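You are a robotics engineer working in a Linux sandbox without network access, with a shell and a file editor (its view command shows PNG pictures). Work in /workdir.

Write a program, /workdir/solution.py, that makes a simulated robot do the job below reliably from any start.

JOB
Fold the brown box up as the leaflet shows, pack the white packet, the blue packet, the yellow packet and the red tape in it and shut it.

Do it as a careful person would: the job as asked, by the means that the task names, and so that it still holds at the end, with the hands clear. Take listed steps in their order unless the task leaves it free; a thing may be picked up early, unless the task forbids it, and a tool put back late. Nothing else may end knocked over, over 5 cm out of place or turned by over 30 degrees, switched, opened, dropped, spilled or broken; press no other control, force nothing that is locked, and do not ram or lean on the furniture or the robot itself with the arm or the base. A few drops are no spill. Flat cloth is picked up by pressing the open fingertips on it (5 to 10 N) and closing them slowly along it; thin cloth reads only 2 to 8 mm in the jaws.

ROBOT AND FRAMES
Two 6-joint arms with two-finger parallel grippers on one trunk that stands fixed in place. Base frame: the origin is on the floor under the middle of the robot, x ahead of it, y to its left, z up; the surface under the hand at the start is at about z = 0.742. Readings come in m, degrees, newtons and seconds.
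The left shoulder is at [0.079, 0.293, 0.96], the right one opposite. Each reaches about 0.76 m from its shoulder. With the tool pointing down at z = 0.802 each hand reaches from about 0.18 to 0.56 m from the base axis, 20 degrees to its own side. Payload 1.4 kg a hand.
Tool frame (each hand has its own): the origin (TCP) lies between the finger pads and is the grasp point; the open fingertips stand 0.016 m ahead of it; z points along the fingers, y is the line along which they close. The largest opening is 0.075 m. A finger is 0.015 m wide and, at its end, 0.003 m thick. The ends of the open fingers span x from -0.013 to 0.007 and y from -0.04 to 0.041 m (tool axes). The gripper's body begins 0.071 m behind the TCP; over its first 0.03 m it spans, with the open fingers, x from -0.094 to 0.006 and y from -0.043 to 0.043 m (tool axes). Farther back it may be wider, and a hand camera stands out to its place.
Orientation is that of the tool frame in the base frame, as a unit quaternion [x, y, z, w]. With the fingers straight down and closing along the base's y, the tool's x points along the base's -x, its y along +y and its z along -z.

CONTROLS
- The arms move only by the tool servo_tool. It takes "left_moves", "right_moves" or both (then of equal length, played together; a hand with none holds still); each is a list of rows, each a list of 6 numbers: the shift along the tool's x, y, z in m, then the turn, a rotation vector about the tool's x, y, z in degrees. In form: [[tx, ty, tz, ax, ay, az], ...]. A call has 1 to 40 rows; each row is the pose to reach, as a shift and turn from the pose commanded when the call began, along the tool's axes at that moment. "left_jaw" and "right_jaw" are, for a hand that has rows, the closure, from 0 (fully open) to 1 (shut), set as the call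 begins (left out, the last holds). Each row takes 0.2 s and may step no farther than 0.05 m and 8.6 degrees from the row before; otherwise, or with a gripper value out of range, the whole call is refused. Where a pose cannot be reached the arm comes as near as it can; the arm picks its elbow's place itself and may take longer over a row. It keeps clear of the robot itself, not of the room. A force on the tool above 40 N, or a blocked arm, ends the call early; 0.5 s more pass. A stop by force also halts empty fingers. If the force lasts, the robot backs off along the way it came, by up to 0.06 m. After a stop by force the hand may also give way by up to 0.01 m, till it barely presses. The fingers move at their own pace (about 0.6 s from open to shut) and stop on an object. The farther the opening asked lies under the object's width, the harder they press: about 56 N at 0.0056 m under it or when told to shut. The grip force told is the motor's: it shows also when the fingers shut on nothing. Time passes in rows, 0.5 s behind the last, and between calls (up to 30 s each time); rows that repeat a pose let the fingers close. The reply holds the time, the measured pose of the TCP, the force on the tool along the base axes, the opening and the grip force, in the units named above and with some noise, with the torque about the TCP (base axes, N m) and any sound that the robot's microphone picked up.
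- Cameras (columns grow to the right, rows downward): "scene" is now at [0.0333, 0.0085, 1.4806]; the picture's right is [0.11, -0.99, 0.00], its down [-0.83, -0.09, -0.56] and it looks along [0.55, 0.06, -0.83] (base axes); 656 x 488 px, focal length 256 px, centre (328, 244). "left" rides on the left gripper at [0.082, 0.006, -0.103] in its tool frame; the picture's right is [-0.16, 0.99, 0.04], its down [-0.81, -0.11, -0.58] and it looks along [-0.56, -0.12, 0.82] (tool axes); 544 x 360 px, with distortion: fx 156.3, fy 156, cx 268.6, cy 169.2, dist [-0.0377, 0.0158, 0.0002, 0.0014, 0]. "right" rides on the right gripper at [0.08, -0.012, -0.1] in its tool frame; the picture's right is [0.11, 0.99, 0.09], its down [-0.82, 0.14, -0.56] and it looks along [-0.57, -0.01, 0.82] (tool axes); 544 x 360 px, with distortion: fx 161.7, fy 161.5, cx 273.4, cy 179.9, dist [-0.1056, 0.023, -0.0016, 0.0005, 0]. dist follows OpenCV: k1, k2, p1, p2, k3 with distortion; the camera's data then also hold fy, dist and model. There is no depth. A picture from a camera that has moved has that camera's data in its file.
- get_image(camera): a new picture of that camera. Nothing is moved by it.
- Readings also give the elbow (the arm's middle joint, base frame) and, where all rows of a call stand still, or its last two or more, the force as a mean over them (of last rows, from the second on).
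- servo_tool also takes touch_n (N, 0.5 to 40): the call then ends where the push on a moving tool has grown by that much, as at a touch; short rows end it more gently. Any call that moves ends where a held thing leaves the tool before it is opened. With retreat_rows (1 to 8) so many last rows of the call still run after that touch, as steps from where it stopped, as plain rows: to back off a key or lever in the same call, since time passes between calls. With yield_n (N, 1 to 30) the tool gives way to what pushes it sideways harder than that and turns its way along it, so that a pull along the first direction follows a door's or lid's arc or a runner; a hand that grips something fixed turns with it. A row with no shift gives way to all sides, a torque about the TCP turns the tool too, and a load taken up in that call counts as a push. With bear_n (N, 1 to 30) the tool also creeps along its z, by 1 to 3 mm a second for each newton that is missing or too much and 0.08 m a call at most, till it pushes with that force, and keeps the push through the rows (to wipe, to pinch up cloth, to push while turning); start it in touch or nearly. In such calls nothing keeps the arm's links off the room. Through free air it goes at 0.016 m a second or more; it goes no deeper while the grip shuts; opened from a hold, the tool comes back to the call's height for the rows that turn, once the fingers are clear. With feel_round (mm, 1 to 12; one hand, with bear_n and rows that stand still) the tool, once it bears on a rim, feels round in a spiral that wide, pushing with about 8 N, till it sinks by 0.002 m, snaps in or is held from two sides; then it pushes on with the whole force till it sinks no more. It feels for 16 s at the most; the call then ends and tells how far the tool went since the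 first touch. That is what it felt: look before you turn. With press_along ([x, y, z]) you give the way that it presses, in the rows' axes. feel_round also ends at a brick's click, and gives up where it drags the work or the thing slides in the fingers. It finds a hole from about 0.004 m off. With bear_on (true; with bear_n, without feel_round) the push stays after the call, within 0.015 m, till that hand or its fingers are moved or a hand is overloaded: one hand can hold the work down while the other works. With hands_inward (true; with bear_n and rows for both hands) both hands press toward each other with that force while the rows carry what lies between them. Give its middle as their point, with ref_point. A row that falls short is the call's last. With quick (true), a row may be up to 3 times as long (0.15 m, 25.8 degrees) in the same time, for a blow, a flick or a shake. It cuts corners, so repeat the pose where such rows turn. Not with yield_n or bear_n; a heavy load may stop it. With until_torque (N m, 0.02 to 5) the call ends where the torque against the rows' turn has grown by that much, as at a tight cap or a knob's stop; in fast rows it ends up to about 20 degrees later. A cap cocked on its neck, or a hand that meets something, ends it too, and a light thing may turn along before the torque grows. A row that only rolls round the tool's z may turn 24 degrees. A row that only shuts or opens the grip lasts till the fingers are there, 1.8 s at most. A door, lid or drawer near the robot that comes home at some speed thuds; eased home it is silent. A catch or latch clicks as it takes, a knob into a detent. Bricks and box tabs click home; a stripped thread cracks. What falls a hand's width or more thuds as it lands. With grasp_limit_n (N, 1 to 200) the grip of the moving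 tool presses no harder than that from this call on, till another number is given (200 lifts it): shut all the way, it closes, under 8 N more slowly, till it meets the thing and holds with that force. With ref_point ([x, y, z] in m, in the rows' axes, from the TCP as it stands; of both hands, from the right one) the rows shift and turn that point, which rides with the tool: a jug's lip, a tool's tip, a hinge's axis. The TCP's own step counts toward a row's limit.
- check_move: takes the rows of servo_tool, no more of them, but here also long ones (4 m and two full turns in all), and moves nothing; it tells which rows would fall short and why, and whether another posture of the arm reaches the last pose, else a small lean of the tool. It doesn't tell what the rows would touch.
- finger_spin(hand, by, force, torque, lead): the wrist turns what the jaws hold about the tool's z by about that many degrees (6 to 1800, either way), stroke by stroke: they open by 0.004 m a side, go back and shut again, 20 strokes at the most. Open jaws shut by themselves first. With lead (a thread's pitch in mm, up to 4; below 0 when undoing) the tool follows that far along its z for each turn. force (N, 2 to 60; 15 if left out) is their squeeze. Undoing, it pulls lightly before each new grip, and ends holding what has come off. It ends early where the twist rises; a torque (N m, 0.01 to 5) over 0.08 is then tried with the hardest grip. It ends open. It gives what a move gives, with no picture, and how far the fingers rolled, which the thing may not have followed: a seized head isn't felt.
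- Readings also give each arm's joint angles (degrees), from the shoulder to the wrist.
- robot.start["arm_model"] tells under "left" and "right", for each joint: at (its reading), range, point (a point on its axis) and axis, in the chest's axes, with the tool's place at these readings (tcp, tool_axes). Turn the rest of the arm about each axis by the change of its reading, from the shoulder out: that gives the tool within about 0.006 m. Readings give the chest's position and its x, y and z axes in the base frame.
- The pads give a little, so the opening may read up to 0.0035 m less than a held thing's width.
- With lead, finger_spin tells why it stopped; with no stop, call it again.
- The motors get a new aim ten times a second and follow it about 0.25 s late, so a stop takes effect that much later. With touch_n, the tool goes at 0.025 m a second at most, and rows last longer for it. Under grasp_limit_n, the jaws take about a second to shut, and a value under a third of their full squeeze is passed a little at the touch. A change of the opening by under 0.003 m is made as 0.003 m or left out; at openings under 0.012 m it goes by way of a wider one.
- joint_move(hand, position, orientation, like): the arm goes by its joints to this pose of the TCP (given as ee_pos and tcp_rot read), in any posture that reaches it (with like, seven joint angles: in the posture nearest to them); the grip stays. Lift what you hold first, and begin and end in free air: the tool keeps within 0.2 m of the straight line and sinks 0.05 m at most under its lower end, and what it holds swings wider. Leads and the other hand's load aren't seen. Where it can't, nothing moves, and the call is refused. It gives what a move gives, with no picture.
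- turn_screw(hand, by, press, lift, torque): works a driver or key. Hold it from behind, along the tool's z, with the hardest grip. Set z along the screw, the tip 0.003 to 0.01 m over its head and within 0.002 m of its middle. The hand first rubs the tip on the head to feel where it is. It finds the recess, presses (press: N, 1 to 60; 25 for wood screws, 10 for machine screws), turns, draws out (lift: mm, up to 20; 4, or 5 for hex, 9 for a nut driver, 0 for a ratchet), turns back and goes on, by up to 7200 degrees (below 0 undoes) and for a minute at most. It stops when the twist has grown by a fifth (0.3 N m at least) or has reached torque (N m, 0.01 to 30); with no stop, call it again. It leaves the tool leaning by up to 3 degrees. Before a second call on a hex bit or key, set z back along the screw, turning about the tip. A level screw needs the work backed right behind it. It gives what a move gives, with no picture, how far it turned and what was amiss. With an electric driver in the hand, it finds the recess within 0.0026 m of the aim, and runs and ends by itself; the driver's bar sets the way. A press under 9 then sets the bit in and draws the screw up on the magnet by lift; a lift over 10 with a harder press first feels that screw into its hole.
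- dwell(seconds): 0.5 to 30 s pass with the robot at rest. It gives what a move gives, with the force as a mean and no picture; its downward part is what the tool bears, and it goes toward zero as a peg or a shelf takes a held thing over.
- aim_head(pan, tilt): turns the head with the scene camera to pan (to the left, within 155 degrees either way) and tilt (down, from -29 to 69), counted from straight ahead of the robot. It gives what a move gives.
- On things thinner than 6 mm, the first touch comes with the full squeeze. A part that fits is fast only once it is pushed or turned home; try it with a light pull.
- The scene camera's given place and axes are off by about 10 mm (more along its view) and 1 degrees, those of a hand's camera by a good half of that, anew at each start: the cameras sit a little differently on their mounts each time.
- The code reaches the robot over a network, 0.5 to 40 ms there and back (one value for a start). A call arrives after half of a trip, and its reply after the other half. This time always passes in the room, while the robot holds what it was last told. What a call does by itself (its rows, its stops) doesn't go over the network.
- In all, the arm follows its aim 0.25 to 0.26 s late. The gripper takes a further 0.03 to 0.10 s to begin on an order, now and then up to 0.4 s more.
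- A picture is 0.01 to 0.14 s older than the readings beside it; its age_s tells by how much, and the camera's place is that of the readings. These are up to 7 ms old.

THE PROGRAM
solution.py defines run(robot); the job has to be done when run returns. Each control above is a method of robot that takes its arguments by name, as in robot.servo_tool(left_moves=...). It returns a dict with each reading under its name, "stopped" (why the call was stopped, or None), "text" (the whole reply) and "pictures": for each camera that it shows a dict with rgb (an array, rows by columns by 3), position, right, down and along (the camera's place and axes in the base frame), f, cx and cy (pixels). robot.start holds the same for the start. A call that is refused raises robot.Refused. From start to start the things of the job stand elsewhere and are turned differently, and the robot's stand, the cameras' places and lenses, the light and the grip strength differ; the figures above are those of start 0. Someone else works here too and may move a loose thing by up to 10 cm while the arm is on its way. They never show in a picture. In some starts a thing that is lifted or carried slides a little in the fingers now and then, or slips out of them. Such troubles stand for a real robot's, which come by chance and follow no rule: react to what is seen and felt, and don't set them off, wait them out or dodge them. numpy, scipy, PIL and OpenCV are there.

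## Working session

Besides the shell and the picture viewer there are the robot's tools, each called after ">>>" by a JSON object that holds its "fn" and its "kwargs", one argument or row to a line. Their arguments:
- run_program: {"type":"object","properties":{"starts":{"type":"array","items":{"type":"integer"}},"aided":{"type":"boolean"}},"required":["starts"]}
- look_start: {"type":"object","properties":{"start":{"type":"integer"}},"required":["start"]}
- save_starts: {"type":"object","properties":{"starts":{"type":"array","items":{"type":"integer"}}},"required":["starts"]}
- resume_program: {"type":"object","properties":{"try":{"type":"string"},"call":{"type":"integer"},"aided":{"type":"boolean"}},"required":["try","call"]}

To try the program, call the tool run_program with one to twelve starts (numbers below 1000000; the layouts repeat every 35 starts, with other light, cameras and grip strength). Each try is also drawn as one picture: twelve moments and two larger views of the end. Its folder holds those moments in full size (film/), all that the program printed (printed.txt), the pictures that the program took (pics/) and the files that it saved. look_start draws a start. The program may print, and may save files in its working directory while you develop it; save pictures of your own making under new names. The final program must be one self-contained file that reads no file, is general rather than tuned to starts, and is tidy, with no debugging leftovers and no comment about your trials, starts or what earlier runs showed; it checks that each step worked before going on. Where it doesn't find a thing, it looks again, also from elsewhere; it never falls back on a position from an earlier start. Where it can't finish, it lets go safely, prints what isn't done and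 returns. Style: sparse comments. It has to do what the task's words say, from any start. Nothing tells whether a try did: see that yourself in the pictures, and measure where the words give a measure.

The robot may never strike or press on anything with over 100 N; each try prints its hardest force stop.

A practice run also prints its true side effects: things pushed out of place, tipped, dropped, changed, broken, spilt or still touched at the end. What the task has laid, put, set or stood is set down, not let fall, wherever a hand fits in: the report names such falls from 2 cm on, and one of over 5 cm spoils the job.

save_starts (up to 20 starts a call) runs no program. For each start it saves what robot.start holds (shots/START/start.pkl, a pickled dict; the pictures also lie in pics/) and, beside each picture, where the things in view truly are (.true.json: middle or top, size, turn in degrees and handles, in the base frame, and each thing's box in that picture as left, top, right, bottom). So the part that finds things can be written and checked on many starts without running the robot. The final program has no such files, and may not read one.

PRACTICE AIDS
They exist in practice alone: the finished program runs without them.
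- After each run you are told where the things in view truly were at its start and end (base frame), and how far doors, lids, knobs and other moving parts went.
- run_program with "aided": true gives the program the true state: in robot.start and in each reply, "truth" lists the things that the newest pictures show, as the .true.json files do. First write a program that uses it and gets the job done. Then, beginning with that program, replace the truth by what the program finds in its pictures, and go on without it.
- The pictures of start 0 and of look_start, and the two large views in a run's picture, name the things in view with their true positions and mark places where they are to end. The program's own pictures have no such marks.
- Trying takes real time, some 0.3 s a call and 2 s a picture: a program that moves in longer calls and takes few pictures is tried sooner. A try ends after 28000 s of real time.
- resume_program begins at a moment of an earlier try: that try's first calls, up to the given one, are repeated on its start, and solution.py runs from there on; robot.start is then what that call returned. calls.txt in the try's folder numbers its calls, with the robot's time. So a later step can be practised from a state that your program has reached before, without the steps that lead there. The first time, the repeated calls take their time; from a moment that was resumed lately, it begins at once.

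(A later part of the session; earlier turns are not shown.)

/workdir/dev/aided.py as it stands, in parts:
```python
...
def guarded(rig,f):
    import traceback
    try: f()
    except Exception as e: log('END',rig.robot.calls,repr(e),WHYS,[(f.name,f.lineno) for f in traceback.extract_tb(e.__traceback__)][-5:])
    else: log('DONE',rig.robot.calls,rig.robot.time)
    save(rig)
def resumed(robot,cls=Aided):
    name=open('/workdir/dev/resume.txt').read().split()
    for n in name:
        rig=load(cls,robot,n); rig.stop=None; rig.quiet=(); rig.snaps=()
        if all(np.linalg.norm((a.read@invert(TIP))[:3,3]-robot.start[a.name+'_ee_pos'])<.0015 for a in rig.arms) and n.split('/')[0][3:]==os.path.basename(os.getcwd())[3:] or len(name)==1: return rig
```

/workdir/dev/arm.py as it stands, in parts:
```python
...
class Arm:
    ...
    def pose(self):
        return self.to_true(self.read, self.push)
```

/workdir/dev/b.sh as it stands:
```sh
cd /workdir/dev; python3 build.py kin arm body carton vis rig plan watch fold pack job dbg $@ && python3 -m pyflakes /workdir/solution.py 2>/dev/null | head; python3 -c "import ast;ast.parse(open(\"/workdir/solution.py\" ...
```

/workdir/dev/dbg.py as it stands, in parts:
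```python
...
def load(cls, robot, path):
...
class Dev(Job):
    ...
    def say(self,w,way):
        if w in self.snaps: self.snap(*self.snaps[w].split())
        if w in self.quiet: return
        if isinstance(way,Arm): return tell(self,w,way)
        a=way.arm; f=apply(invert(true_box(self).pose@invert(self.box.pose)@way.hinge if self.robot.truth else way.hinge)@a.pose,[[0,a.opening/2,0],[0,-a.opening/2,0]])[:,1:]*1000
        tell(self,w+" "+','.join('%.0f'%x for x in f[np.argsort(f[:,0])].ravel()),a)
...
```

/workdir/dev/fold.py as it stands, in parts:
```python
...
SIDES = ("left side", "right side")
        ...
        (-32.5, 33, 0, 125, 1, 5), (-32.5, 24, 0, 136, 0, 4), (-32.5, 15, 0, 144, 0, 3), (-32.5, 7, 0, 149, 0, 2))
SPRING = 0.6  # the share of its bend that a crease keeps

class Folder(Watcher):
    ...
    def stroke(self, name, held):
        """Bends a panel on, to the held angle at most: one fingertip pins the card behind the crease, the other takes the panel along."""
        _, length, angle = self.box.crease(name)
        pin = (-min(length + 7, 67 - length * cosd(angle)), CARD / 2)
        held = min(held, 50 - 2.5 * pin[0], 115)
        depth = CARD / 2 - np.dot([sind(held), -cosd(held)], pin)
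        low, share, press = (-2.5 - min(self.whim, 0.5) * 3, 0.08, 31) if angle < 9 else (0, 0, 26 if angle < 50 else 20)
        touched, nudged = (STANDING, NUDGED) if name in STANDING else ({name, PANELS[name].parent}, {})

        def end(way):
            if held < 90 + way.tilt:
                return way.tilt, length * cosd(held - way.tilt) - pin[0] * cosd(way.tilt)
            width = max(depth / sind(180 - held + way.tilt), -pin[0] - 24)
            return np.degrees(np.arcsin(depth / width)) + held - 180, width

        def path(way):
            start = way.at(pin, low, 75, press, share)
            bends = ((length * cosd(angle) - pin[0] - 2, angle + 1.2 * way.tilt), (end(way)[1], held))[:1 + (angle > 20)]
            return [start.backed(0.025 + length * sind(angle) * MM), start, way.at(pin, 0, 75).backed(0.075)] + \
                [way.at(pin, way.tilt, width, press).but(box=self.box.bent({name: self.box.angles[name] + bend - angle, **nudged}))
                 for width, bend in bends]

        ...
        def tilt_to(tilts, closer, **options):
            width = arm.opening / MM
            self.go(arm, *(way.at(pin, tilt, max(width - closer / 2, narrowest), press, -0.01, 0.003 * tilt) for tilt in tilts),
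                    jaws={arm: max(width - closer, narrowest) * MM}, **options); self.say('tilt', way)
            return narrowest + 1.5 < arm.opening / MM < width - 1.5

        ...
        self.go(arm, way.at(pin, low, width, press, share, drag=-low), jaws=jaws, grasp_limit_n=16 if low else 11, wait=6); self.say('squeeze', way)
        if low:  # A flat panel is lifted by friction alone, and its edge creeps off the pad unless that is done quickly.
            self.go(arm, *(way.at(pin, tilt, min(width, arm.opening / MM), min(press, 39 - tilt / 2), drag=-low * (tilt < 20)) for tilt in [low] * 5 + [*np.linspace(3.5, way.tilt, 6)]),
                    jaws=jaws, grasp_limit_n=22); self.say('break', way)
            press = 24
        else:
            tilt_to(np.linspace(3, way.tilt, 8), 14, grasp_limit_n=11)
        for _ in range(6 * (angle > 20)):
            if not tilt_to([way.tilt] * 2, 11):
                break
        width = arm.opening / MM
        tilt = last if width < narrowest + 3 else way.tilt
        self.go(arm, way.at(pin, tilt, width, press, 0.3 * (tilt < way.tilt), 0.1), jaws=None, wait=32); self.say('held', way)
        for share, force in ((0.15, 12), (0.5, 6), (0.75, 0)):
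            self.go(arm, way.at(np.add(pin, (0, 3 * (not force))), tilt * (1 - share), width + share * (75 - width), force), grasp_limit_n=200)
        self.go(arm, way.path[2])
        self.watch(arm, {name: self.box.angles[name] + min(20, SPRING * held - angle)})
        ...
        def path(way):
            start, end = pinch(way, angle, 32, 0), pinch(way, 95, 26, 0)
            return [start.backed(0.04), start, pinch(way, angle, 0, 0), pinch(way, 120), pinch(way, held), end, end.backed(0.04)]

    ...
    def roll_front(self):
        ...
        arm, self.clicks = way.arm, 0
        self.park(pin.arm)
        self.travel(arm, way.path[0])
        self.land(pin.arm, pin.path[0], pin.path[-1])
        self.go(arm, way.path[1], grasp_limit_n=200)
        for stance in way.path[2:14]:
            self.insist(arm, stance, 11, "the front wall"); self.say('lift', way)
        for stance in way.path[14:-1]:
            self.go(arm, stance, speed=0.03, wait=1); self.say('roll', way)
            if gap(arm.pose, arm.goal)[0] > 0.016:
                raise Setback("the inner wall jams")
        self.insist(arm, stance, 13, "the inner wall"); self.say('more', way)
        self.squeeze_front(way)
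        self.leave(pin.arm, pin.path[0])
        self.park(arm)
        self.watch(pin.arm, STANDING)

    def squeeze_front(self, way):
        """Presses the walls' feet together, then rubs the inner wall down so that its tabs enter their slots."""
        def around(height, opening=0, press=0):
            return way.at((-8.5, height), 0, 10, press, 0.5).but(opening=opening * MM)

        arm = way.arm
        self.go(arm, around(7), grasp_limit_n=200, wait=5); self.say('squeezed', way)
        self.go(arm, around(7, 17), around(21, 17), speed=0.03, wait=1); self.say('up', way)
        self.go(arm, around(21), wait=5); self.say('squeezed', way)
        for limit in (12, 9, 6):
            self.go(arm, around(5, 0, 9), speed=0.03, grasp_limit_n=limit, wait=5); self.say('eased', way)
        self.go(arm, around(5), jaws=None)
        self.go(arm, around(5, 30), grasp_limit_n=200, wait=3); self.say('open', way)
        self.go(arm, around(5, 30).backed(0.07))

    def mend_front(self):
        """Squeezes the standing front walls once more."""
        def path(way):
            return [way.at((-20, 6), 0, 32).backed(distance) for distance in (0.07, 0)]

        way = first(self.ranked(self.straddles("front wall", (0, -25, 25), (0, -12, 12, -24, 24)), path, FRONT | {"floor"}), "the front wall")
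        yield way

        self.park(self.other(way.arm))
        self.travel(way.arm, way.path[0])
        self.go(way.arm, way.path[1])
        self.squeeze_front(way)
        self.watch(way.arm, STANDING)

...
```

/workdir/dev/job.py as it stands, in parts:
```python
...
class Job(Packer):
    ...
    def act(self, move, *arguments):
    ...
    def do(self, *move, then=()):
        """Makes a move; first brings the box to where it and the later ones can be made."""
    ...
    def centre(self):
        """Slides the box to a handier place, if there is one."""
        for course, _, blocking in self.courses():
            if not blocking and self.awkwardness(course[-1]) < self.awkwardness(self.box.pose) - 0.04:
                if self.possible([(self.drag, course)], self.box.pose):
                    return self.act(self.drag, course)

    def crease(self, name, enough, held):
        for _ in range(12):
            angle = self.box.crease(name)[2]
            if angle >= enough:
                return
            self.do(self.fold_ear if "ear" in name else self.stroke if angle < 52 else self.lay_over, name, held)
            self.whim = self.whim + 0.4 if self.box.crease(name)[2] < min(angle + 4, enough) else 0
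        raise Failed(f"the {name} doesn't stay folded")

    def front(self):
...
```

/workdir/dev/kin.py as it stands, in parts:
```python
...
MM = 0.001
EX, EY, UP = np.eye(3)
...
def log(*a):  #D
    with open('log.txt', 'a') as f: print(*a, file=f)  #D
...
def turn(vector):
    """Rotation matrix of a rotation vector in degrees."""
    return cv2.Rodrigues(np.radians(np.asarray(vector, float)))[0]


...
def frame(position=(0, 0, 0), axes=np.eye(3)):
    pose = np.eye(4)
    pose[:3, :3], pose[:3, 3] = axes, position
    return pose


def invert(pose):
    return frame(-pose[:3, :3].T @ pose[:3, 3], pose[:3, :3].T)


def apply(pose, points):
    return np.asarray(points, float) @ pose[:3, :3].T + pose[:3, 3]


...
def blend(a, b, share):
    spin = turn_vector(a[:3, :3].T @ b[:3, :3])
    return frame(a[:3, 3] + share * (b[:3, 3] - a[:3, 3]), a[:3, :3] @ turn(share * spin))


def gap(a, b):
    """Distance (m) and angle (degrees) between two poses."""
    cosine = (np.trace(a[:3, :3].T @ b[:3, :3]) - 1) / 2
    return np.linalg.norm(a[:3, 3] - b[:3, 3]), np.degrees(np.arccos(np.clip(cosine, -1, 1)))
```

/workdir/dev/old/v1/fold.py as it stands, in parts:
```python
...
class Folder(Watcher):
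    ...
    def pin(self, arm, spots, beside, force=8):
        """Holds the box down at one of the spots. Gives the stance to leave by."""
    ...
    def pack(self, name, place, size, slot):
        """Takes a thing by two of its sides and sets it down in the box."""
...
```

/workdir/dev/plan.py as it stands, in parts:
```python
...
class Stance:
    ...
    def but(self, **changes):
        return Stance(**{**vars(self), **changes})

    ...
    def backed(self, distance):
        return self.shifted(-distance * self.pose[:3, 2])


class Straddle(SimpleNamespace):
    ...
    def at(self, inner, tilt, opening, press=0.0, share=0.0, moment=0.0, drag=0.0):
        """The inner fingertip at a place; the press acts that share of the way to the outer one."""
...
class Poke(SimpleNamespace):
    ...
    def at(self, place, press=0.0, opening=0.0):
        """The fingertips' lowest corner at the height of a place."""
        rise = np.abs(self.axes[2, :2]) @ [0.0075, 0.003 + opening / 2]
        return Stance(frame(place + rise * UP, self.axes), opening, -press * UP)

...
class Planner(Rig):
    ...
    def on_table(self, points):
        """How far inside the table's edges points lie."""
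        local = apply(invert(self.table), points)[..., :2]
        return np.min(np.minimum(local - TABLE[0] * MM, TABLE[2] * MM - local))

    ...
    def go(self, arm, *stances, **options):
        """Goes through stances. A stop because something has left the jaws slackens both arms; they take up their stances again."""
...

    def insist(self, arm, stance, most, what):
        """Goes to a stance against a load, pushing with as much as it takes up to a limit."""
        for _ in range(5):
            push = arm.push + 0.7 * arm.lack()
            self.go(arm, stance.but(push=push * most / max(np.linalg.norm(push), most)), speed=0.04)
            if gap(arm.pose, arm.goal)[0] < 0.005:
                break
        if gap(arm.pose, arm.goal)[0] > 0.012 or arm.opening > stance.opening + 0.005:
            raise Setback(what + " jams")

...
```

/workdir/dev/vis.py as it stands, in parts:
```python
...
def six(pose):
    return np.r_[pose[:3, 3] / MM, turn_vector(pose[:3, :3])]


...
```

```bash
cd /workdir && d=$(ls -d runs/* | tail -1) && cut -c1-130 $d/log.txt | head -70
```

```text
342 roll_front l(0,0,-12,-46)1.0 r(15,0,35)0.9
  SETBACK the inner wall jams
  377 watch: | box385,-190/177 B=313,122,759/141 LBe=84 LFe=90 Ls=87 R=593,143,758/104 RBe=92 RFe=90 Rs=87 W=421,98,760/-165 Y=442
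377 roll_front l(-25,0,-12,-46)1.0 r(15,-45,20)0.6
  408 more -36,8,2,7: l 23,-80,7 e-2,3,-1 F0,1,2 o38.0 | Ls=90 Rs=90 fw=90.3 in=47.1 top=97.1
  409 squeezed -7,7,1,7: l 24,-94,7 e-1,-1,-2 F-1,2,-3 o8.4 | box386,-190/177 fw=90.0 in=111.5 top=68.6
  410 up -12,9,3,9: l 23,-92,9 e-2,1,-14 F-1,1,-5 o15.5 | fw=89.2 in=99.0 top=73.0
  411 squeezed -6,9,2,9: l 24,-94,9 e-1,-1,-13 F1,0,0 o8.4 | fw=90.0 in=111.1 top=69.0
  412 eased -8,9,1,9: l 24,-93,9 e-1,0,2 F-1,1,10 o9.0 | fw=89.9 in=108.8 top=71.3
  413 eased -8,9,1,9: l 24,-93,9 e-1,0,2 F-1,0,10 o9.0 | in=107.3 top=72.9
  # 414 servo_tool  ['heard: click, click']
  414 eased -8,8,1,8: l 24,-93,8 e-1,0,1 F0,1,9 o9.2 | fw=89.6 in=100.2 top=80.2
  416 open -16,5,14,5: l 25,-95,5 e0,-2,-2 F1,-0,-1 o30.2 | fw=89.5 in=99.1 top=80.0
  420 watch: |
DONE 420 854.0
```

```bash
cd /workdir/dev && python3 - <<'E'
s=open('fold.py').read()
a=s.index('''        self.go(arm, around(7), grasp_limit_n=200'''); b=s.index('    def mend_front(self):')
s=s[:a]+'''        self.go(arm, around(12), grasp_limit_n=200, wait=5); self.say('squeezed', way)
        for limit in (12, 9, 7, 5):
            self.go(arm, around(8, 0, 8), grasp_limit_n=limit, wait=5); self.say('eased', way)
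        self.go(arm, around(6), jaws=None)
        self.go(arm, around(6, 30), grasp_limit_n=200, wait=3); self.say('open', way)
        self.lift_off(arm, around(6, 30).backed(0.07))

'''+s[b:]
s=s.replace("way.at((-20, 6), 0, 32)","way.at((-20, 12), 0, 32)")
a=s.index('ROLL = '); b=s.index('SPRING = 0.6')
s=s[:a]+'''ROLL = ((-27, 66, -44, 60, 3, 1), (-30, 61, -35, 70, 2, 3), (-32, 56, -24, 82, 2, 5), (-32.5, 50, -17, 94, 1, 7), (-32.5, 42, -10, 110, 1, 7),
        (-32.5, 33, 0, 125, 1, 6), (-32.5, 23, 0, 136, 0, 5), (-32.5, 13, 0, 145, 0, 4))
'''+s[b:]
s=s.replace('''            self.go(arm, stance, speed=0.03, wait=1); self.say('roll', way)
            if gap(arm.pose, arm.goal)[0] > 0.016:''','''            self.go(arm, stance, speed=0.03, wait=2); self.say('roll', way)
            if (arm.pose - arm.goal)[2, 3] > 0.02:''')
open('fold.py','w').write(s)
s=open('plan.py').read()
s=s.replace('''    def insist(self''','''    def lift_off(self, arm, above):
        """Draws the open jaws off the card. Card that springs against them would be taken along, so they open wider on the way."""
        self.go(arm, above.but(pose=blend(arm.goal, above.pose, 0.3), opening=0.075), wait=2)
        self.go(arm, above, jaws=None)

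    def insist(self''')
open('plan.py','w').write(s)
E
cat > x6.py <<'E'
from aided import *
def run(robot):
    s=resumed(robot); s.record=True; s.quiet=('tilt','press','close','start','squeeze','stand','pinched','dragged','break','lift','over')
    def f():
        s.front(); s.centre()
        for side in ("left", "right"): s.crease(side + " wing", 87, 155)
        s.crease("flap", 45, 97)
        s.do(s.raise_back, then=[(s.shut,)]); s.pack(); s.act(s.shut)
    guarded(s,f)
E
bash b.sh aided x6
```

```text
(no output)
```

>>> {"fn": "resume_program", "kwargs": {
  "try": "093_start39",
  "call": 342,
  "aided": true
}}

```text
start 39: the program ran to its end; ended at 1486 s after 384 calls; force stops 1, the hardest at 40 N; side effects: none; picture: runs/098_start39/film.png
truly, at the start (base frame, m): brown box middle [0.393, -0.143, 0.75], turned 168.0 degrees; white packet middle [0.421, 0.098, 0.76], turned -165.0 degrees; brown box inside top [0.392, -0.144, 0.752], turned 168.0 degrees; blue packet middle [0.313, 0.122, 0.759], turned 141.0 degrees; yellow packet middle [0.442, 0.166, 0.759], turned -8.0 degrees; red tape middle [0.593, 0.143, 0.758], turned 104.0 degrees; brown box right side middle [0.278, -0.118, 0.75], turned to 0.0 degrees (shut 90.0, open 0.0); brown box right front ear middle [0.304, 0.002, 0.75], turned to -0.0 degrees (shut 90.0, open 0.0); large buffing wheel middle [0.254, 0.286, 0.756], turned -91.0 degrees; small buffing wheel middle [0.328, 0.301, 0.756], turned -99.0 degrees; knurled nut middle [0.405, 0.284, 0.756], turned 139.0 degrees; brown box right back ear middle [0.253, -0.237, 0.75], turned to 0.0 degrees (shut 90.0, open 0.0); brown box front wall middle [0.418, -0.023, 0.75], turned to -0.0 degrees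 (shut 90.0, open 0.0); brown box inner wall middle [0.43, 0.033, 0.75], turned to 0.0 degrees (shut 90.0, open 0.0); oil bottle middle [0.404, 0.349, 0.787], turned -82.0 degrees; medium buffing wheel middle [0.152, 0.288, 0.756], turned -84.0 degrees
truly, at the end (base frame, m): brown box middle [0.401, -0.063, 0.75], turned 173.0 degrees; white packet middle [0.421, 0.098, 0.76], turned -165.0 degrees; brown box inside top [0.401, -0.065, 0.752], turned 173.0 degrees; blue packet middle [0.313, 0.122, 0.759], turned 141.0 degrees; yellow packet middle [0.442, 0.166, 0.759], turned -8.0 degrees; red tape middle [0.593, 0.143, 0.758], turned 104.0 degrees; brown box right lid wing middle [0.266, -0.291, 0.75], turned to 0.4 degrees (shut 90.0, open 0.0); brown box lid flap middle [0.36, -0.412, 0.75], turned to 0.2 degrees (shut 90.0, open 0.0); brown box lid middle [0.373, -0.301, 0.75], turned to 0.0 degrees (shut 90.0, open 0.0); brown box left lid wing middle [0.46, -0.314, 0.77], turned to 88.1 degrees (shut 90.0, open 0.0); brown box right back ear middle [0.328, -0.147, 0.776], turned to 92.3 degrees (shut 90.0, open 0.0); brown box back wall middle [0.387, -0.184, 0.75], turned to -0.0 degrees (shut 90.0, open 0.0); polishing case middle [0.243, 0.525, 0.786], turned -91.0 degrees; brown box left back ear middle [0.452, -0.166, 0.775], turned to 83.9 degrees (shut 90.0, open 0.0); brown box right side middle [0.31, -0.052, 0.776], turned to 89.6 degrees (shut 90.0, open 0.0); green polish bar middle [0.433, 0.558, 0.761], turned -97.0 degrees
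truly, parts that move: brown box right side turns from 90 (shut) to 0 (open) degrees: 0 at the start, 0 to 90.5 on the way, 89.6 at the end; brown box right front ear turns from 90 (shut) to 0 (open) degrees: -0 at the start, -0 to 98.4 on the way, 89.6 at the end; brown box right back ear turns from 90 (shut) to 0 (open) degrees: 0 at the start, 0 to 92.5 on the way, 92.3 at the end; brown box front wall turns from 90 (shut) to 0 (open) degrees: -0 at the start, -0 to 90.7 on the way, 89.5 at the end; brown box inner wall turns from 90 (shut) to 0 (open) degrees: 0 at the start, 0 to 109.9 on the way, 98.3 at the end; brown box left back ear turns from 90 (shut) to 0 (open) degrees: 84.1 at the start, 83.9 to 84.1 on the way, 83.9 at the end; brown box left side turns from 90 (shut) to 0 (open) degrees: 84.6 at the start, 84.6 to 90.5 on the way, 90.4 at the end; brown box back wall turns from 90 (shut) to 0 (open) degrees: -0.2 at the start, -0.2 to 0.1 on the way, -0 at the end
```

```bash
cd /workdir && d=$(ls -d runs/* | tail -1) && cut -c1-150 $d/log.txt | head -150
```

```text
342 roll_front l(0,0,-12,-46)1.0 r(15,0,35)0.9
  373 roll -27,70,1,43: l 1,-84,56 e1,1,2 F-1,-1,0 o38.6 | box389,-173/177 B=313,122,759/141 LBe=84 LFe=94 Ls=85 R=593,143,758/104 RBe=92 RFe=96 Rs=83
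  374 roll -30,62,1,40: l 1,-82,51 e1,1,-0 F1,-1,2 o38.4 | LFe=96 Ls=86 RFe=98 Rs=84 in=15 top=63
  375 roll -32,55,4,39: l 1,-83,47 e1,-0,-3 F1,-2,3 o38.4 | LFe=97 Ls=87 Rs=87 in=19 top=74
  376 roll -32,53,5,41: l 0,-83,47 e0,-1,1 F0,-2,5 o38.4 | in=24
  377 roll -34,36,4,29: l 1,-82,33 e1,1,-8 F-1,-0,5 o38.6 | LFe=93 Ls=90 RFe=93 Rs=90 in=26 top=98
  378 roll -37,29,2,29: l 1,-79,29 e1,4,-5 F-0,-0,4 o38.4 | LFe=92 RFe=92 fw=90 in=31
  379 roll -36,18,3,18: l 0,-80,18 e0,3,-7 F2,-0,3 o38.4 | in=42
  380 roll -33,11,3,11: l -0,-81,11 e-0,2,-3 F-3,3,2 o35.5 | box388,-173/177 LFe=91 RFe=91 in=50
  385 more -33,8,5,8: l 0,-83,8 e0,0,-7 F-1,4,-3 o38.4 | LFe=90 RFe=90 fw=88 in=47 top=97
  386 squeezed -7,10,2,10: l 2,-94,10 e2,-1,-3 F-2,4,-1 o8.4 | box389,-173/177 Rs=89 fw=90 in=110 top=70
  387 eased -7,10,2,10: l 1,-94,10 e1,-1,1 F-0,1,7 o9.0 | in=108 top=72
  388 eased -7,10,2,10: l 1,-94,10 e1,-1,0 F1,-0,6 o9.0 | in=107 top=73
  # 389 servo_tool  ['heard: click, click']
  389 eased -7,9,2,9: l 1,-94,9 e1,-1,-1 F2,-2,7 o9.2 | in=100 top=81
  390 eased -7,9,2,9: l 1,-94,9 e1,-1,-1 F1,0,8 o9.2 |
  392 open -18,7,12,7: l 0,-94,7 e0,-1,-1 F-0,0,0 o30.2 | in=98
  398 watch: |
398 drag  r(0,0,0,90)1.0 [413.8 -65.4 178.8]
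  406 watch: | box415,-65/179 Rs=90
406 stroke left wing 155 r(0,0,0,30)1.0
  414 held -19,3,28,32: r -92,256,18 e-4,3,2 F-1,0,23 o55.2 |
  420 watch: | box414,-65/179 Lw=18
420 stroke left wing 155 r(0,0,0,30)1.0
  429 held -23,3,23,30: r -89,255,17 e-4,2,2 F-2,-0,22 o53.1 | box415,-65/179 Lw=66
  438 watch: | box414,-65/178
438 stroke left wing 155 r(0,0,0,30)1.0
  449 held -34,-0,-6,16: r -67,256,8 e2,3,-2 F-1,-0,26 o32.5 | Lw=120
  458 watch: |
458 lay_over left wing 155 r(0,0,0,28)1.0
  463 pinch 5,36,8,36: r -94,252,36 e7,-0,3 F-1,1,3 o2.3 | box414,-64/178 Lw=86
  467 held -21,27,-18,29: r -68,256,28 e-12,3,13 F4,0,17 o2.9 | Lw=130
  468 back -3,36,-0,36: r -85,253,36 e-1,-0,1 F1,1,0 o2.1 | box413,-64/178 Lw=96
  472 watch: | box412,-64/178 Lw=77
472 lay_over left wing 155 r(0,0,0,28)1.0
  478 pinch 2,33,4,33: r -92,252,33 e4,1,-1 F-2,-0,-0 o2.3 | box413,-64/178 Lw=89
  482 held -17,27,-15,28: r -72,256,28 e-17,3,13 F1,0,16 o2.3 | Lw=124
  483 back -3,33,-1,33: r -84,253,33 e1,0,-2 F2,0,-0 o2.3 | box410,-65/178 Lw=95
  491 watch: | box409,-65/178
491 lay_over left wing 155 r(25,180,0,28)1.0
  498 pinch 4,36,6,36: r -95,278,36 e1,-1,2 F-0,-1,0 o2.1 | box411,-67/178 Lw=89
  502 held -22,26,-19,28: r -69,278,26 e-14,-0,12 F1,0,13 o3.2 | Lw=132
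  503 back -2,36,1,36: r -86,278,35 e-2,-0,0 F4,1,1 o2.3 | box408,-67/178 Lw=96
  511 watch: |
511 lay_over left wing 155 r(0,0,0,28)1.0
  519 pinch 3,35,5,35: r -93,253,35 e3,-1,-0 F0,-1,-0 o2.1 | box409,-67/178 Lw=89
  523 held -18,28,-16,29: r -72,256,28 e-16,3,13 F-0,-1,13 o2.5 | Lw=126
  524 back -1,35,1,35: r -84,252,35 e-0,-1,-0 F1,-0,1 o2.1 | box405,-68/178 Lw=95
  528 watch: | Lw=79
528 lay_over left wing 155 r(0,0,0,28)1.0
  534 pinch 4,37,6,37: r -92,254,37 e3,1,1 F0,1,1 o2.1 | box404,-67/178 Lw=88
  # 537 servo_tool stopped in row 7 (right hand): the force on the tool passed its limit at 40 N (the readings are from after the stop); th []
  SETBACK the right hand was stopped
  542 watch: | box400,-61/172
542 stroke right wing 155 r(0,0,22,30)0.9
  552 held -21,7,26,36: r 91,256,21 e4,3,4 F1,-0,26 o55.0 | box399,-61/172
  558 watch: | box400,-61/172
558 stroke right wing 155 r(15,0,22,30)0.9
  566 held -18,7,29,36: r 90,240,21 e4,2,4 F2,-0,25 o55.2 | box399,-61/173
  572 watch: | box400,-62/173
572 stroke right wing 155 r(15,0,22,26)1.0
  580 held -21,7,28,32: r 91,239,19 e4,1,3 F1,-1,26 o54.8 |
  586 watch: |
586 stroke right wing 155 r(30,0,22,30)0.7
  595 held -22,7,27,36: r 90,225,22 e3,2,4 F1,-1,26 o56.9 |
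  604 watch: |
604 stroke right wing 155 r(0,0,22,22)0.7
  614 held -21,6,30,28: r 92,253,17 e3,-0,3 F0,-2,26 o56.1 |
  620 watch: |
620 stroke right wing 155 r(15,0,22,26)1.0
  628 held -21,7,28,32: r 91,239,20 e3,1,4 F2,-0,25 o55.0 |
  634 watch: |
634 stroke right wing 155 r(30,0,22,30)0.7
  643 held -21,7,27,37: r 90,224,22 e3,1,4 F2,-0,26 o56.7 |
  652 watch: | box400,-63/173
652 stroke right wing 155 r(30,0,22,30)0.7
  662 held -21,7,27,36: r 91,224,21 e4,1,3 F1,-0,27 o56.5 | box400,-62/173
  668 watch: | box401,-63/173
668 stroke right wing 155 r(0,0,22,30)0.7
  677 held -22,7,24,35: r 89,254,21 e3,1,4 F1,-0,26 o54.8 | box400,-63/173
  685 watch: | box401,-63/173
685 stroke right wing 155 r(15,0,22,22)1.0
  692 held -22,6,30,28: r 92,239,17 e3,1,3 F1,-0,26 o56.7 | box400,-63/173
  698 watch: | box401,-63/173
698 stroke right wing 155 r(15,0,22,30)0.9
  706 held -22,7,27,37: r 90,239,22 e2,1,4 F2,0,26 o57.1 |
  712 watch: |
712 stroke right wing 155 r(0,180,-30,30)0.1
  720 held -23,8,25,38: r 88,251,23 e2,-2,4 F1,1,26 o56.3 |
  726 watch: |
END 726 Failed("the right wing doesn't stay folded") {} [('guarded', 1823), ('f', 1838), ('crease', 1659)]
```

```bash
cd /workdir && cat > dev/st1.py <<'E'
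import glob,re,sys,collections
K={'right side':'Rs','left side':'Ls','inner wall':'in','right wing':'Rw','left wing':'Lw','flap':'flap'}
R=collections.defaultdict(list)
for d in sorted(sum((glob.glob(f'/workdir/runs/{r}*') for r in sys.argv[1:]),[])):
    now={};cur=None
    for l in open(d+'/log.txt'):
        m=re.match(r'(\d+) ([a-z_]+) ?([a-z ]*)',l)
        if m or l.startswith(('END','DONE')):
            if cur:
                k,a0,w=cur; a1=now.get(k,0)
                if a0<9: R[(k,abs(int(w[2])))].append('%d'%a1+('*' if w[1]=='180' else '')+('' if w[3]=='30' else 't'))
            cur=None
            if m and m.group(2)=='stroke':
                k=K[m.group(3).strip()]; cur=(k,now.get(k,0),re.search(r'\((.*)\)',l).group(1).split(','))
        elif '|' in l:
            for w in l.split('|')[1].split():
                if '=' in w and w.split('=')[0] in K.values():
                    v=float(w.split('=')[1]); now[w.split('=')[0]]=v if 'watch' in l else min(.6*v,max(v-13,0))
for k in sorted(R): print(k,' '.join(R[k]))
E
python3 dev/st1.py 085 090 091 092 093 098
```

```text
Traceback (most recent call last):
  File "/workdir/dev/st1.py", line 14, in <module>
    k=K[m.group(3).strip()]; cur=(k,now.get(k,0),re.search(r'\((.*)\)',l).group(1).split(','))
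      ~^^^^^^^^^^^^^^^^^^^^
KeyError: 'front wall'
```

```bash
cd /workdir && python3 dev/st1.py 090 091 092 093 098; python3 - <<'E'
import sys; sys.path.insert(0,'dev')
from dbg import *
for n in ('098_start39/542','092_start39/607'):
    s=load(Dev,None,n); print(six(invert(s.table)@s.box.pose), s.on_table(apply(s.box.pose,[.131,.253,0])), s.right.offsets)
E
sed -n '/^607 /,/^640/p' runs/092_start39/log.txt | cut -c1-120 | head -8; ls runs/098_start39 runs/098_start39/film
```

```text
('Ls', 0) 18* 17 18* 14 2 29 1* 27* 0 24 0 25 1 29 2* 27* 8 12
('Ls', 22) 0 28 20* 1 29
('Ls', 30) 15 15* 20*
('Lw', 0) 6 38 25 2 36 0 33 1 36 18
('Rs', 0) 19 20* 19 20 20 20* 0 24 18 20 18* 0* 26* 18 0 28 20
('Rs', 12) 20 20 0 26
('Rw', 0) 7 36 1 32 5 37 5 35
('Rw', 12) 0 30
('Rw', 22) 0 0 0t 0 0t 0t 0 0 0 0t 0
('Rw', 30) 0*
('flap', 0) 28* 25* 28* 28* 26*
('in', 0) 8 17 9 9 0 9 8 11t 0 12t 0 19
('in', 12) 0t 16t 15t 20 12 0 13 10 0 15 9 9 14 10
('in', 22) 7t
[164.3 142.3   1.5   0.    0.  173. ] 0.0033969636371799783 [ 0.2 -0.3  0.1 -0.1  1.5 -3.3]
[173.2 144.5   1.5   0.    0.  176. ] 0.024887899385927642 [ 0.2 -0.3  0.2 -0.1  1.5 -3.3]
607 stroke right wing 155 r(30,0,12,30)0.9
  617 held -19,6,30,36: r 95,223,21 e7,-0,4 F1,-1,26 o56.9 | box407,-58/175 Rw=12
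  627 watch: | box407,-59/175 LFe=88
627 stroke right wing 155 r(0,0,12,30)1.0
  638 held -18,6,26,33: r 91,253,20 e7,-0,4 F1,0,27 o51.7 | box407,-58/175 Rw=55
  644 watch: | box407,-59/175 Rw=30
644 stroke right wing 155 r(0,0,12,30)1.0
  655 held -25,6,-1,22: r 76,253,14 e6,0,4 F-1,-1,28 o28.8 | box406,-58/175 Rw=107
runs/098_start39:
calls.txt
film
film.png
log.txt
pics
printed.txt
rec
solution.py
st

runs/098_start39/film:
00_736s.png
01_817s.png
02_860s.png
03_928s.png
04_1000s.png
05_1115s.png
06_1148s.png
07_1226s.png
08_1298s.png
09_1371s.png
10_1453s.png
11_1486s.png
```

```bash
cd /workdir/dev && python3 - <<'E'
s=open('fold.py').read()
s=s.replace("held = min(held, 50 - 2.5 * pin[0], 115)","held = min(held, 50 - 2.5 * pin[0], 115 if name in SIDES else 180)")
s=s.replace("(-2.5 - min(self.whim, 0.5) * 3, 0.08, 31)","(-3.5 - min(self.whim, 0.5) * 1.5, 0.08, 31)")
s=s.replace("if not tilt_to([way.tilt] * 2, 11):","if not tilt_to([way.tilt] * 2, 11, grasp_limit_n=11 if arm.opening > -pin[0] * MM else 15):")
s=s.replace("(0, 0, 26 if angle < 50 else 20)","(0, 0, 25)")
open('fold.py','w').write(s)
s=open('job.py').read()
s=s.replace("self.stroke if angle < 52 else self.lay_over, name, held)","self.lay_over if angle > 52 and name in SIDES else self.stroke, name, held)")
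open('job.py','w').write(s)
E
cat > x6.py <<'E'
from aided import *
def run(robot):
    s=resumed(robot); s.record=True; s.whim=0; s.snaps={'squeeze':'right'}
    def f():
        s.act(s.stroke,'right wing',158); s.snaps=()
        s.quiet=('tilt','press','close','start','squeeze','stand','pinched','dragged','break','lift','over')
        s.act(s.drag,[blend(s.box.pose,frame([.42,-.065,s.box.pose[2,3]],turn(180*UP)),k) for k in (0,.5,1)])
        for side in ("left", "right"): s.crease(side + " wing", 87, 158)
        s.crease("flap", 45, 97)
        s.do(s.raise_back, then=[(s.shut,)]); s.pack(); s.act(s.shut)
    guarded(s,f)
E
echo "098_start39/542" > resume.txt; bash b.sh aided x6
```

```text
(no output)
```

>>> {"fn": "resume_program", "kwargs": {
  "try": "098_start39",
  "call": 542,
  "aided": true
}}

```text
start 39: the program ran to its end; ended at 1601 s after 259 calls; force stops 1, the hardest at 40 N; side effects: none; picture: runs/099_start39/film.png
truly, at the start (base frame, m): brown box middle [0.393, -0.143, 0.75], turned 168.0 degrees; white packet middle [0.421, 0.098, 0.76], turned -165.0 degrees; brown box inside top [0.392, -0.144, 0.752], turned 168.0 degrees; blue packet middle [0.313, 0.122, 0.759], turned 141.0 degrees; yellow packet middle [0.442, 0.166, 0.759], turned -8.0 degrees; red tape middle [0.593, 0.143, 0.758], turned 104.0 degrees; brown box right side middle [0.278, -0.118, 0.75], turned to 0.0 degrees (shut 90.0, open 0.0); brown box right front ear middle [0.304, 0.002, 0.75], turned to -0.0 degrees (shut 90.0, open 0.0); large buffing wheel middle [0.254, 0.286, 0.756], turned -91.0 degrees; small buffing wheel middle [0.328, 0.301, 0.756], turned -99.0 degrees; knurled nut middle [0.405, 0.284, 0.756], turned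 139.0 degrees; brown box right back ear middle [0.253, -0.237, 0.75], turned to 0.0 degrees (shut 90.0, open 0.0); brown box front wall middle [0.418, -0.023, 0.75], turned to -0.0 degrees (shut 90.0, open 0.0); brown box inner wall middle [0.43, 0.033, 0.75], turned to 0.0 degrees (shut 90.0, open 0.0); oil bottle middle [0.404, 0.349, 0.787], turned -82.0 degrees; medium buffing wheel middle [0.152, 0.288, 0.756], turned -84.0 degrees
truly, at the end (base frame, m): brown box middle [0.435, -0.017, 0.75], turned 177.0 degrees; white packet middle [0.391, 0.011, 0.763], turned -93.0 degrees; brown box inside top [0.435, -0.018, 0.752], turned 177.0 degrees; blue packet middle [0.469, -0.066, 0.762], turned 88.0 degrees; yellow packet middle [0.474, 0.015, 0.762], turned -3.0 degrees; red tape middle [0.392, -0.063, 0.761], turned 24.0 degrees; brown box wall top middle [0.44, 0.077, 0.802], turned to 80.8 degrees (shut 90.0, open 0.0); brown box right side middle [0.343, -0.012, 0.776], turned to 89.8 degrees (shut 90.0, open 0.0); brown box inner wall middle [0.439, 0.073, 0.777], turned to 98.3 degrees (shut 90.0, open 0.0); brown box front wall middle [0.44, 0.08, 0.776], turned to 89.5 degrees (shut 90.0, open 0.0); brown box right lid wing middle [0.34, -0.152, 0.883], turned to 87.8 degrees (shut 90.0, open 0.0); brown box right back ear middle [0.367, -0.105, 0.776], turned to 92.9 degrees (shut 90.0, open 0.0); brown box lid middle [0.426, -0.175, 0.874], turned to 29.5 degrees (shut 90.0, open 0.0); brown box left side middle [0.526, -0.021, 0.776], turned to 89.6 degrees (shut 90.0, open 0.0); brown box lid flap middle [0.426, -0.179, 0.963], turned to 103.0 degrees (shut 90.0, open 0.0); brown box back wall middle [0.429, -0.131, 0.768], turned to 44.3 degrees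 (shut 90.0, open 0.0)
truly, parts that move: brown box right side turns from 90 (shut) to 0 (open) degrees: 0 at the start, 0 to 90.5 on the way, 89.8 at the end; brown box right front ear turns from 90 (shut) to 0 (open) degrees: -0 at the start, -0 to 98.4 on the way, 89.6 at the end; brown box right back ear turns from 90 (shut) to 0 (open) degrees: 0 at the start, 0 to 94.1 on the way, 92.9 at the end; brown box front wall turns from 90 (shut) to 0 (open) degrees: -0 at the start, -0 to 90.7 on the way, 89.5 at the end; brown box inner wall turns from 90 (shut) to 0 (open) degrees: 0 at the start, 0 to 109.9 on the way, 98.3 at the end; brown box left back ear turns from 90 (shut) to 0 (open) degrees: 84.1 at the start, 83.9 to 90.3 on the way, 86.3 at the end; brown box left side turns from 90 (shut) to 0 (open) degrees: 84.6 at the start, 84.6 to 90.5 on the way, 89.6 at the end; brown box back wall turns from 90 (shut) to 0 (open) degrees: -0.2 at the start, -0.2 to 90.7 on the way, 44.3 at the end
```

```bash
cd /workdir && d=$(ls -d runs/* | tail -1) && cut -c1-150 $d/log.txt | head -150
```

```text
542 stroke right wing 158 r(15,0,22,30)0.9
  549 press -22,5,53,0: r 103,240,2 e2,2,0 F2,-0,33 o75.0 | box400,-61/172 B=313,122,759/141 LBe=84 Ls=90 Lw=88 R=593,143,758/104 RBe=92 Rs=90 W=421,9
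  551 squeeze -22,5,45,0: r 100,240,2 e2,2,0 F7,-1,32 o67.2 | box399,-61/172
  552 break -22,7,26,35: r 90,239,21 e-1,1,0 F2,0,24 o55.4 |
  553 held -22,7,25,36: r 90,239,22 e3,1,4 F2,-0,25 o55.2 |
  562 watch: | box400,-62/173 fw=90 in=98 top=81
562 drag  l(0,180,0,90)1.0 [420. -65. 180.]
  570 watch: | box421,-62/180 RFe=90
570 stroke right wing 158 r(0,180,0,30)1.0
  580 held -19,5,28,33: r 94,252,19 e6,-1,4 F0,1,26 o55.0 | box419,-62/180 Rw=16
  586 watch: |
586 stroke right wing 158 r(0,0,0,30)1.0
  594 held -15,5,27,31: r 92,253,18 e8,0,4 F2,-0,24 o48.7 | box420,-61/-180 Rw=60
  600 watch: | Rw=31
600 stroke right wing 158 r(0,0,0,30)1.0
  612 held -25,5,-4,18: r 74,253,12 e6,-0,4 F1,-0,27 o24.8 | box419,-61/-180 Rw=114
  618 watch: | box420,-61/-180 Rw=66
618 stroke right wing 158 r(0,0,0,30)1.0
  628 held -46,5,-22,16: r 55,251,10 e4,-2,3 F1,-0,25 o26.7 | box419,-61/-180 Rw=149
  634 watch: | box420,-61/-180 Rw=88
634 stroke flap 97 r(22,180,0,30)1.0
  643 held -21,4,27,33: r 25,336,18 e3,6,3 F2,2,26 o56.3 | box420,-64/-180 flap=50
  654 watch: | box420,-62/-180
654 stroke flap 97 r(22,180,0,30)1.0
  666 held -27,4,8,24: r 24,320,14 e2,1,2 F1,2,27 o40.5 | flap=96
  672 watch: | box420,-61/-180 flap=56
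672 raise_back r(30,180,15,60)0.9 r(-40,15,180,40)0.8 l(15,0,0)1.0
  681 pinch: r 32,340,17 e2,-1,1 F0,-1,1 o2.1 | flap=55
  683 drawn: r 30,204,221 e-0,0,1 F2,1,-4 o2.1 | box421,-63/-179 flap=56 lid=10
  688 under: r 41,319,19 e1,1,0 F-1,3,-1 | box422,-63/-179 flap=57 lid=-3
  690 held: r 30,79,104 e-10,24,-3 F0,9,4 | RBe=94 bw=91 lid=20
  697 watch: | box422,-62/-179 LBe=86 RBe=93 bw=40 lid=7
697 carry white packet slots l()1.0 l(90,14)1.0
  700 watch: |
  703 down: l -2,-159,4 e1,-0,-1 F0,-0,-0 o75.0 |
  704 grip: l -1,-158,3 e1,1,-2 F-0,-0,1 o56.9 | W=419,98,760/-166
  705 leg: l -1,-160,72 e1,-1,-2 F1,-1,-1 o56.9 | W=418,99,828/-166
  706 leg: l 39,-28,76 e2,-0,-1 F1,-1,-1 o56.9 | W=379,-35,833/-89
  707 leg: l 40,-29,5 e2,-1,-0 F1,-1,1 o56.9 | W=378,-35,763/-89
  711 watch: |
711 carry blue packet slots r()1.0 r(0,0)1.0
  717 watch: |
  722 down: r 105,-187,4 e1,1,-0 F1,-0,-0 o65.5 |
  723 grip: r 107,-185,3 e1,0,1 F-2,-3,-1 o40.7 | B=312,120,760/141
  724 leg: r 106,-185,70 e1,1,-2 F0,3,-2 o40.9 | B=312,121,827/141
  725 leg: r -41,43,75 e-2,0,-0 F2,1,-0 o40.9 | B=462,-105,831/91
  726 leg: r -39,44,5 e0,1,2 F-0,0,2 o40.9 | box422,-63/-179 B=459,-106,762/91
  730 watch: |
730 carry yellow packet slots l()1.0 l(0,14)1.0
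  735 watch: |
  740 down: l -26,-228,6 e1,1,-0 F0,0,1 o59.8 |
  741 grip: l -23,-228,2 e2,0,-3 F-1,0,-0 o35.7 | Y=442,165,759/-8
  742 leg: l -25,-230,72 e0,-1,-1 F-0,1,-1 o35.5 | Y=443,164,829/-8
  743 leg: l -38,-39,73 e1,-2,-4 F0,-0,-0 o35.5 | Y=460,-25,830/1
  744 leg: l -37,-37,4 e2,-1,-1 F-0,-0,1 o35.5 | Y=459,-26,762/1
  748 watch: |
748 carry red tape slots l()0.6 l(210,24)1.0
  751 watch: | flap=24
  755 down: l -176,-200,7 e1,1,2 F-0,1,0 o75.0 |
  756 grip: l -175,-201,7 e1,0,1 F0,1,0 o52.9 | R=592,142,758/104
  757 leg: l -174,-201,72 e2,0,-3 F-2,-0,-0 o52.7 | R=591,141,823/101
  758 leg: l 41,46,77 e2,1,-1 F1,-1,-1 o52.7 | R=384,-109,828/28
  759 leg: l 41,45,10 e2,0,4 F-4,4,1 o52.7 | R=383,-108,761/28
  763 watch: |
763 shut r(-36,8,180,0)0.8 l(35,0,180,0)1.0 l(25,0,180,0)1.0
  769 round: r 1,78,74 e1,-0,2 F-0,1,3 o65.9 | box421,-60/-179 B=459,-105,762/91 LBe=90 R=382,-106,761/28 W=378,-33,763/-90 Y=459,-24,762/0 bw=90 lid=
  772 watch: |
  773 lid: r -0,70,58 e-0,-2,1 F-1,1,3 o66.1 | B=459,-104,762/91 R=382,-105,761/28 W=378,-32,763/-90 Y=459,-23,762/0 flap=26 lid=64
  travel lacks -0.6 2 left
  777 both: l -1,-62,118 e-1,4,4 F-1,-5,2 o74.3 | box424,-40/-179 B=462,-85,762/91 R=385,-86,761/28 W=381,-13,763/-90 Y=462,-4,762/0 flap=149 lid=37
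  778 both: l -1,-61,118 e-1,2,6 F1,-6,2 o74.5 |
  779 both: l -1,-61,117 e-1,0,7 F1,-8,3 o74.5 |
  780 both: l -1,-59,117 e-1,-1,9 F2,-9,4 o74.3 |
  781 both: l -1,-52,117 e-1,4,11 F1,-9,4 o74.3 | flap=152 lid=34
  782 both: l -2,-49,118 e-2,4,14 F2,-11,5 o74.3 | box425,-40/-180 flap=153 lid=33
  783 both: l -5,-38,117 e-5,13,14 F4,-10,2 o74.3 | box427,-33/179 B=464,-79,762/90 R=387,-79,761/27 W=384,-6,763/-91 Y=465,1,762/-1 flap=159 lid=28
  784 both: l -4,-39,115 e-4,12,12 F0,-6,3 o74.5 | Y=465,2,762/-1
  785 both: l -3,-48,103 e-3,5,10 F-0,-7,4 o74.3 | LBe=89 Lw=87 bw=87 flap=157 lid=36
  786 both: l -4,-51,96 e-4,3,12 F5,-12,5 o74.3 | box428,-33/179 B=464,-79,762/89 R=387,-78,761/26 W=385,-5,763/-91 Y=466,2,762/-1 bw=82 flap=160 lid=
  787 both: l -6,-52,89 e-6,2,13 F-0,-9,5 o74.3 | box430,-31/178 B=465,-78,762/88 Lw=86 R=388,-76,761/25 W=387,-3,763/-92 Y=468,3,762/-2 bw=77 flap=16
  788 both: l -10,-46,88 e-10,7,13 F1,-11,3 o74.3 | box435,-26/175 B=468,-76,762/86 R=391,-70,761/23 W=393,3,763/-95 Y=475,5,762/-5 bw=76 flap=172 lid
  789 both: l -10,-45,89 e-10,6,13 F-1,-11,3 o74.3 |
  790 both: l 7,-36,81 e7,14,6 F1,-7,1 o74.5 | box435,-17/177 B=470,-66,762/88 Lw=84 R=393,-64,761/24 RBe=92 W=392,10,763/-93 Y=474,14,762/-3 bw=81 li
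  791 both: l 10,-40,75 e10,8,-1 F-0,-3,1 o74.5 | bw=78 lid=44
  792 both: l 9,-45,72 e9,2,-3 F2,-4,-2 o74.5 | bw=76 lid=47
  793 both: l 8,-51,65 e8,-5,-9 F0,-3,-2 o74.5 | LBe=88 bw=71 lid=56
  794 away: l 2,-81,116 e2,-5,-8 F1,-1,-2 o74.8 | LBe=89 Lw=85 RBe=93 bw=72 flap=141 lid=57
  801 watch: | B=469,-66,762/88 R=392,-63,761/24 W=391,11,763/-93 Y=474,15,762/-3 bw=44 flap=103 lid=30
END 801 SystemError('box moved') {'table': 1} [('guarded', 1823), ('f', 1842), ('act', 1616), ('shut', 1432), ('watch', 1813)]
```

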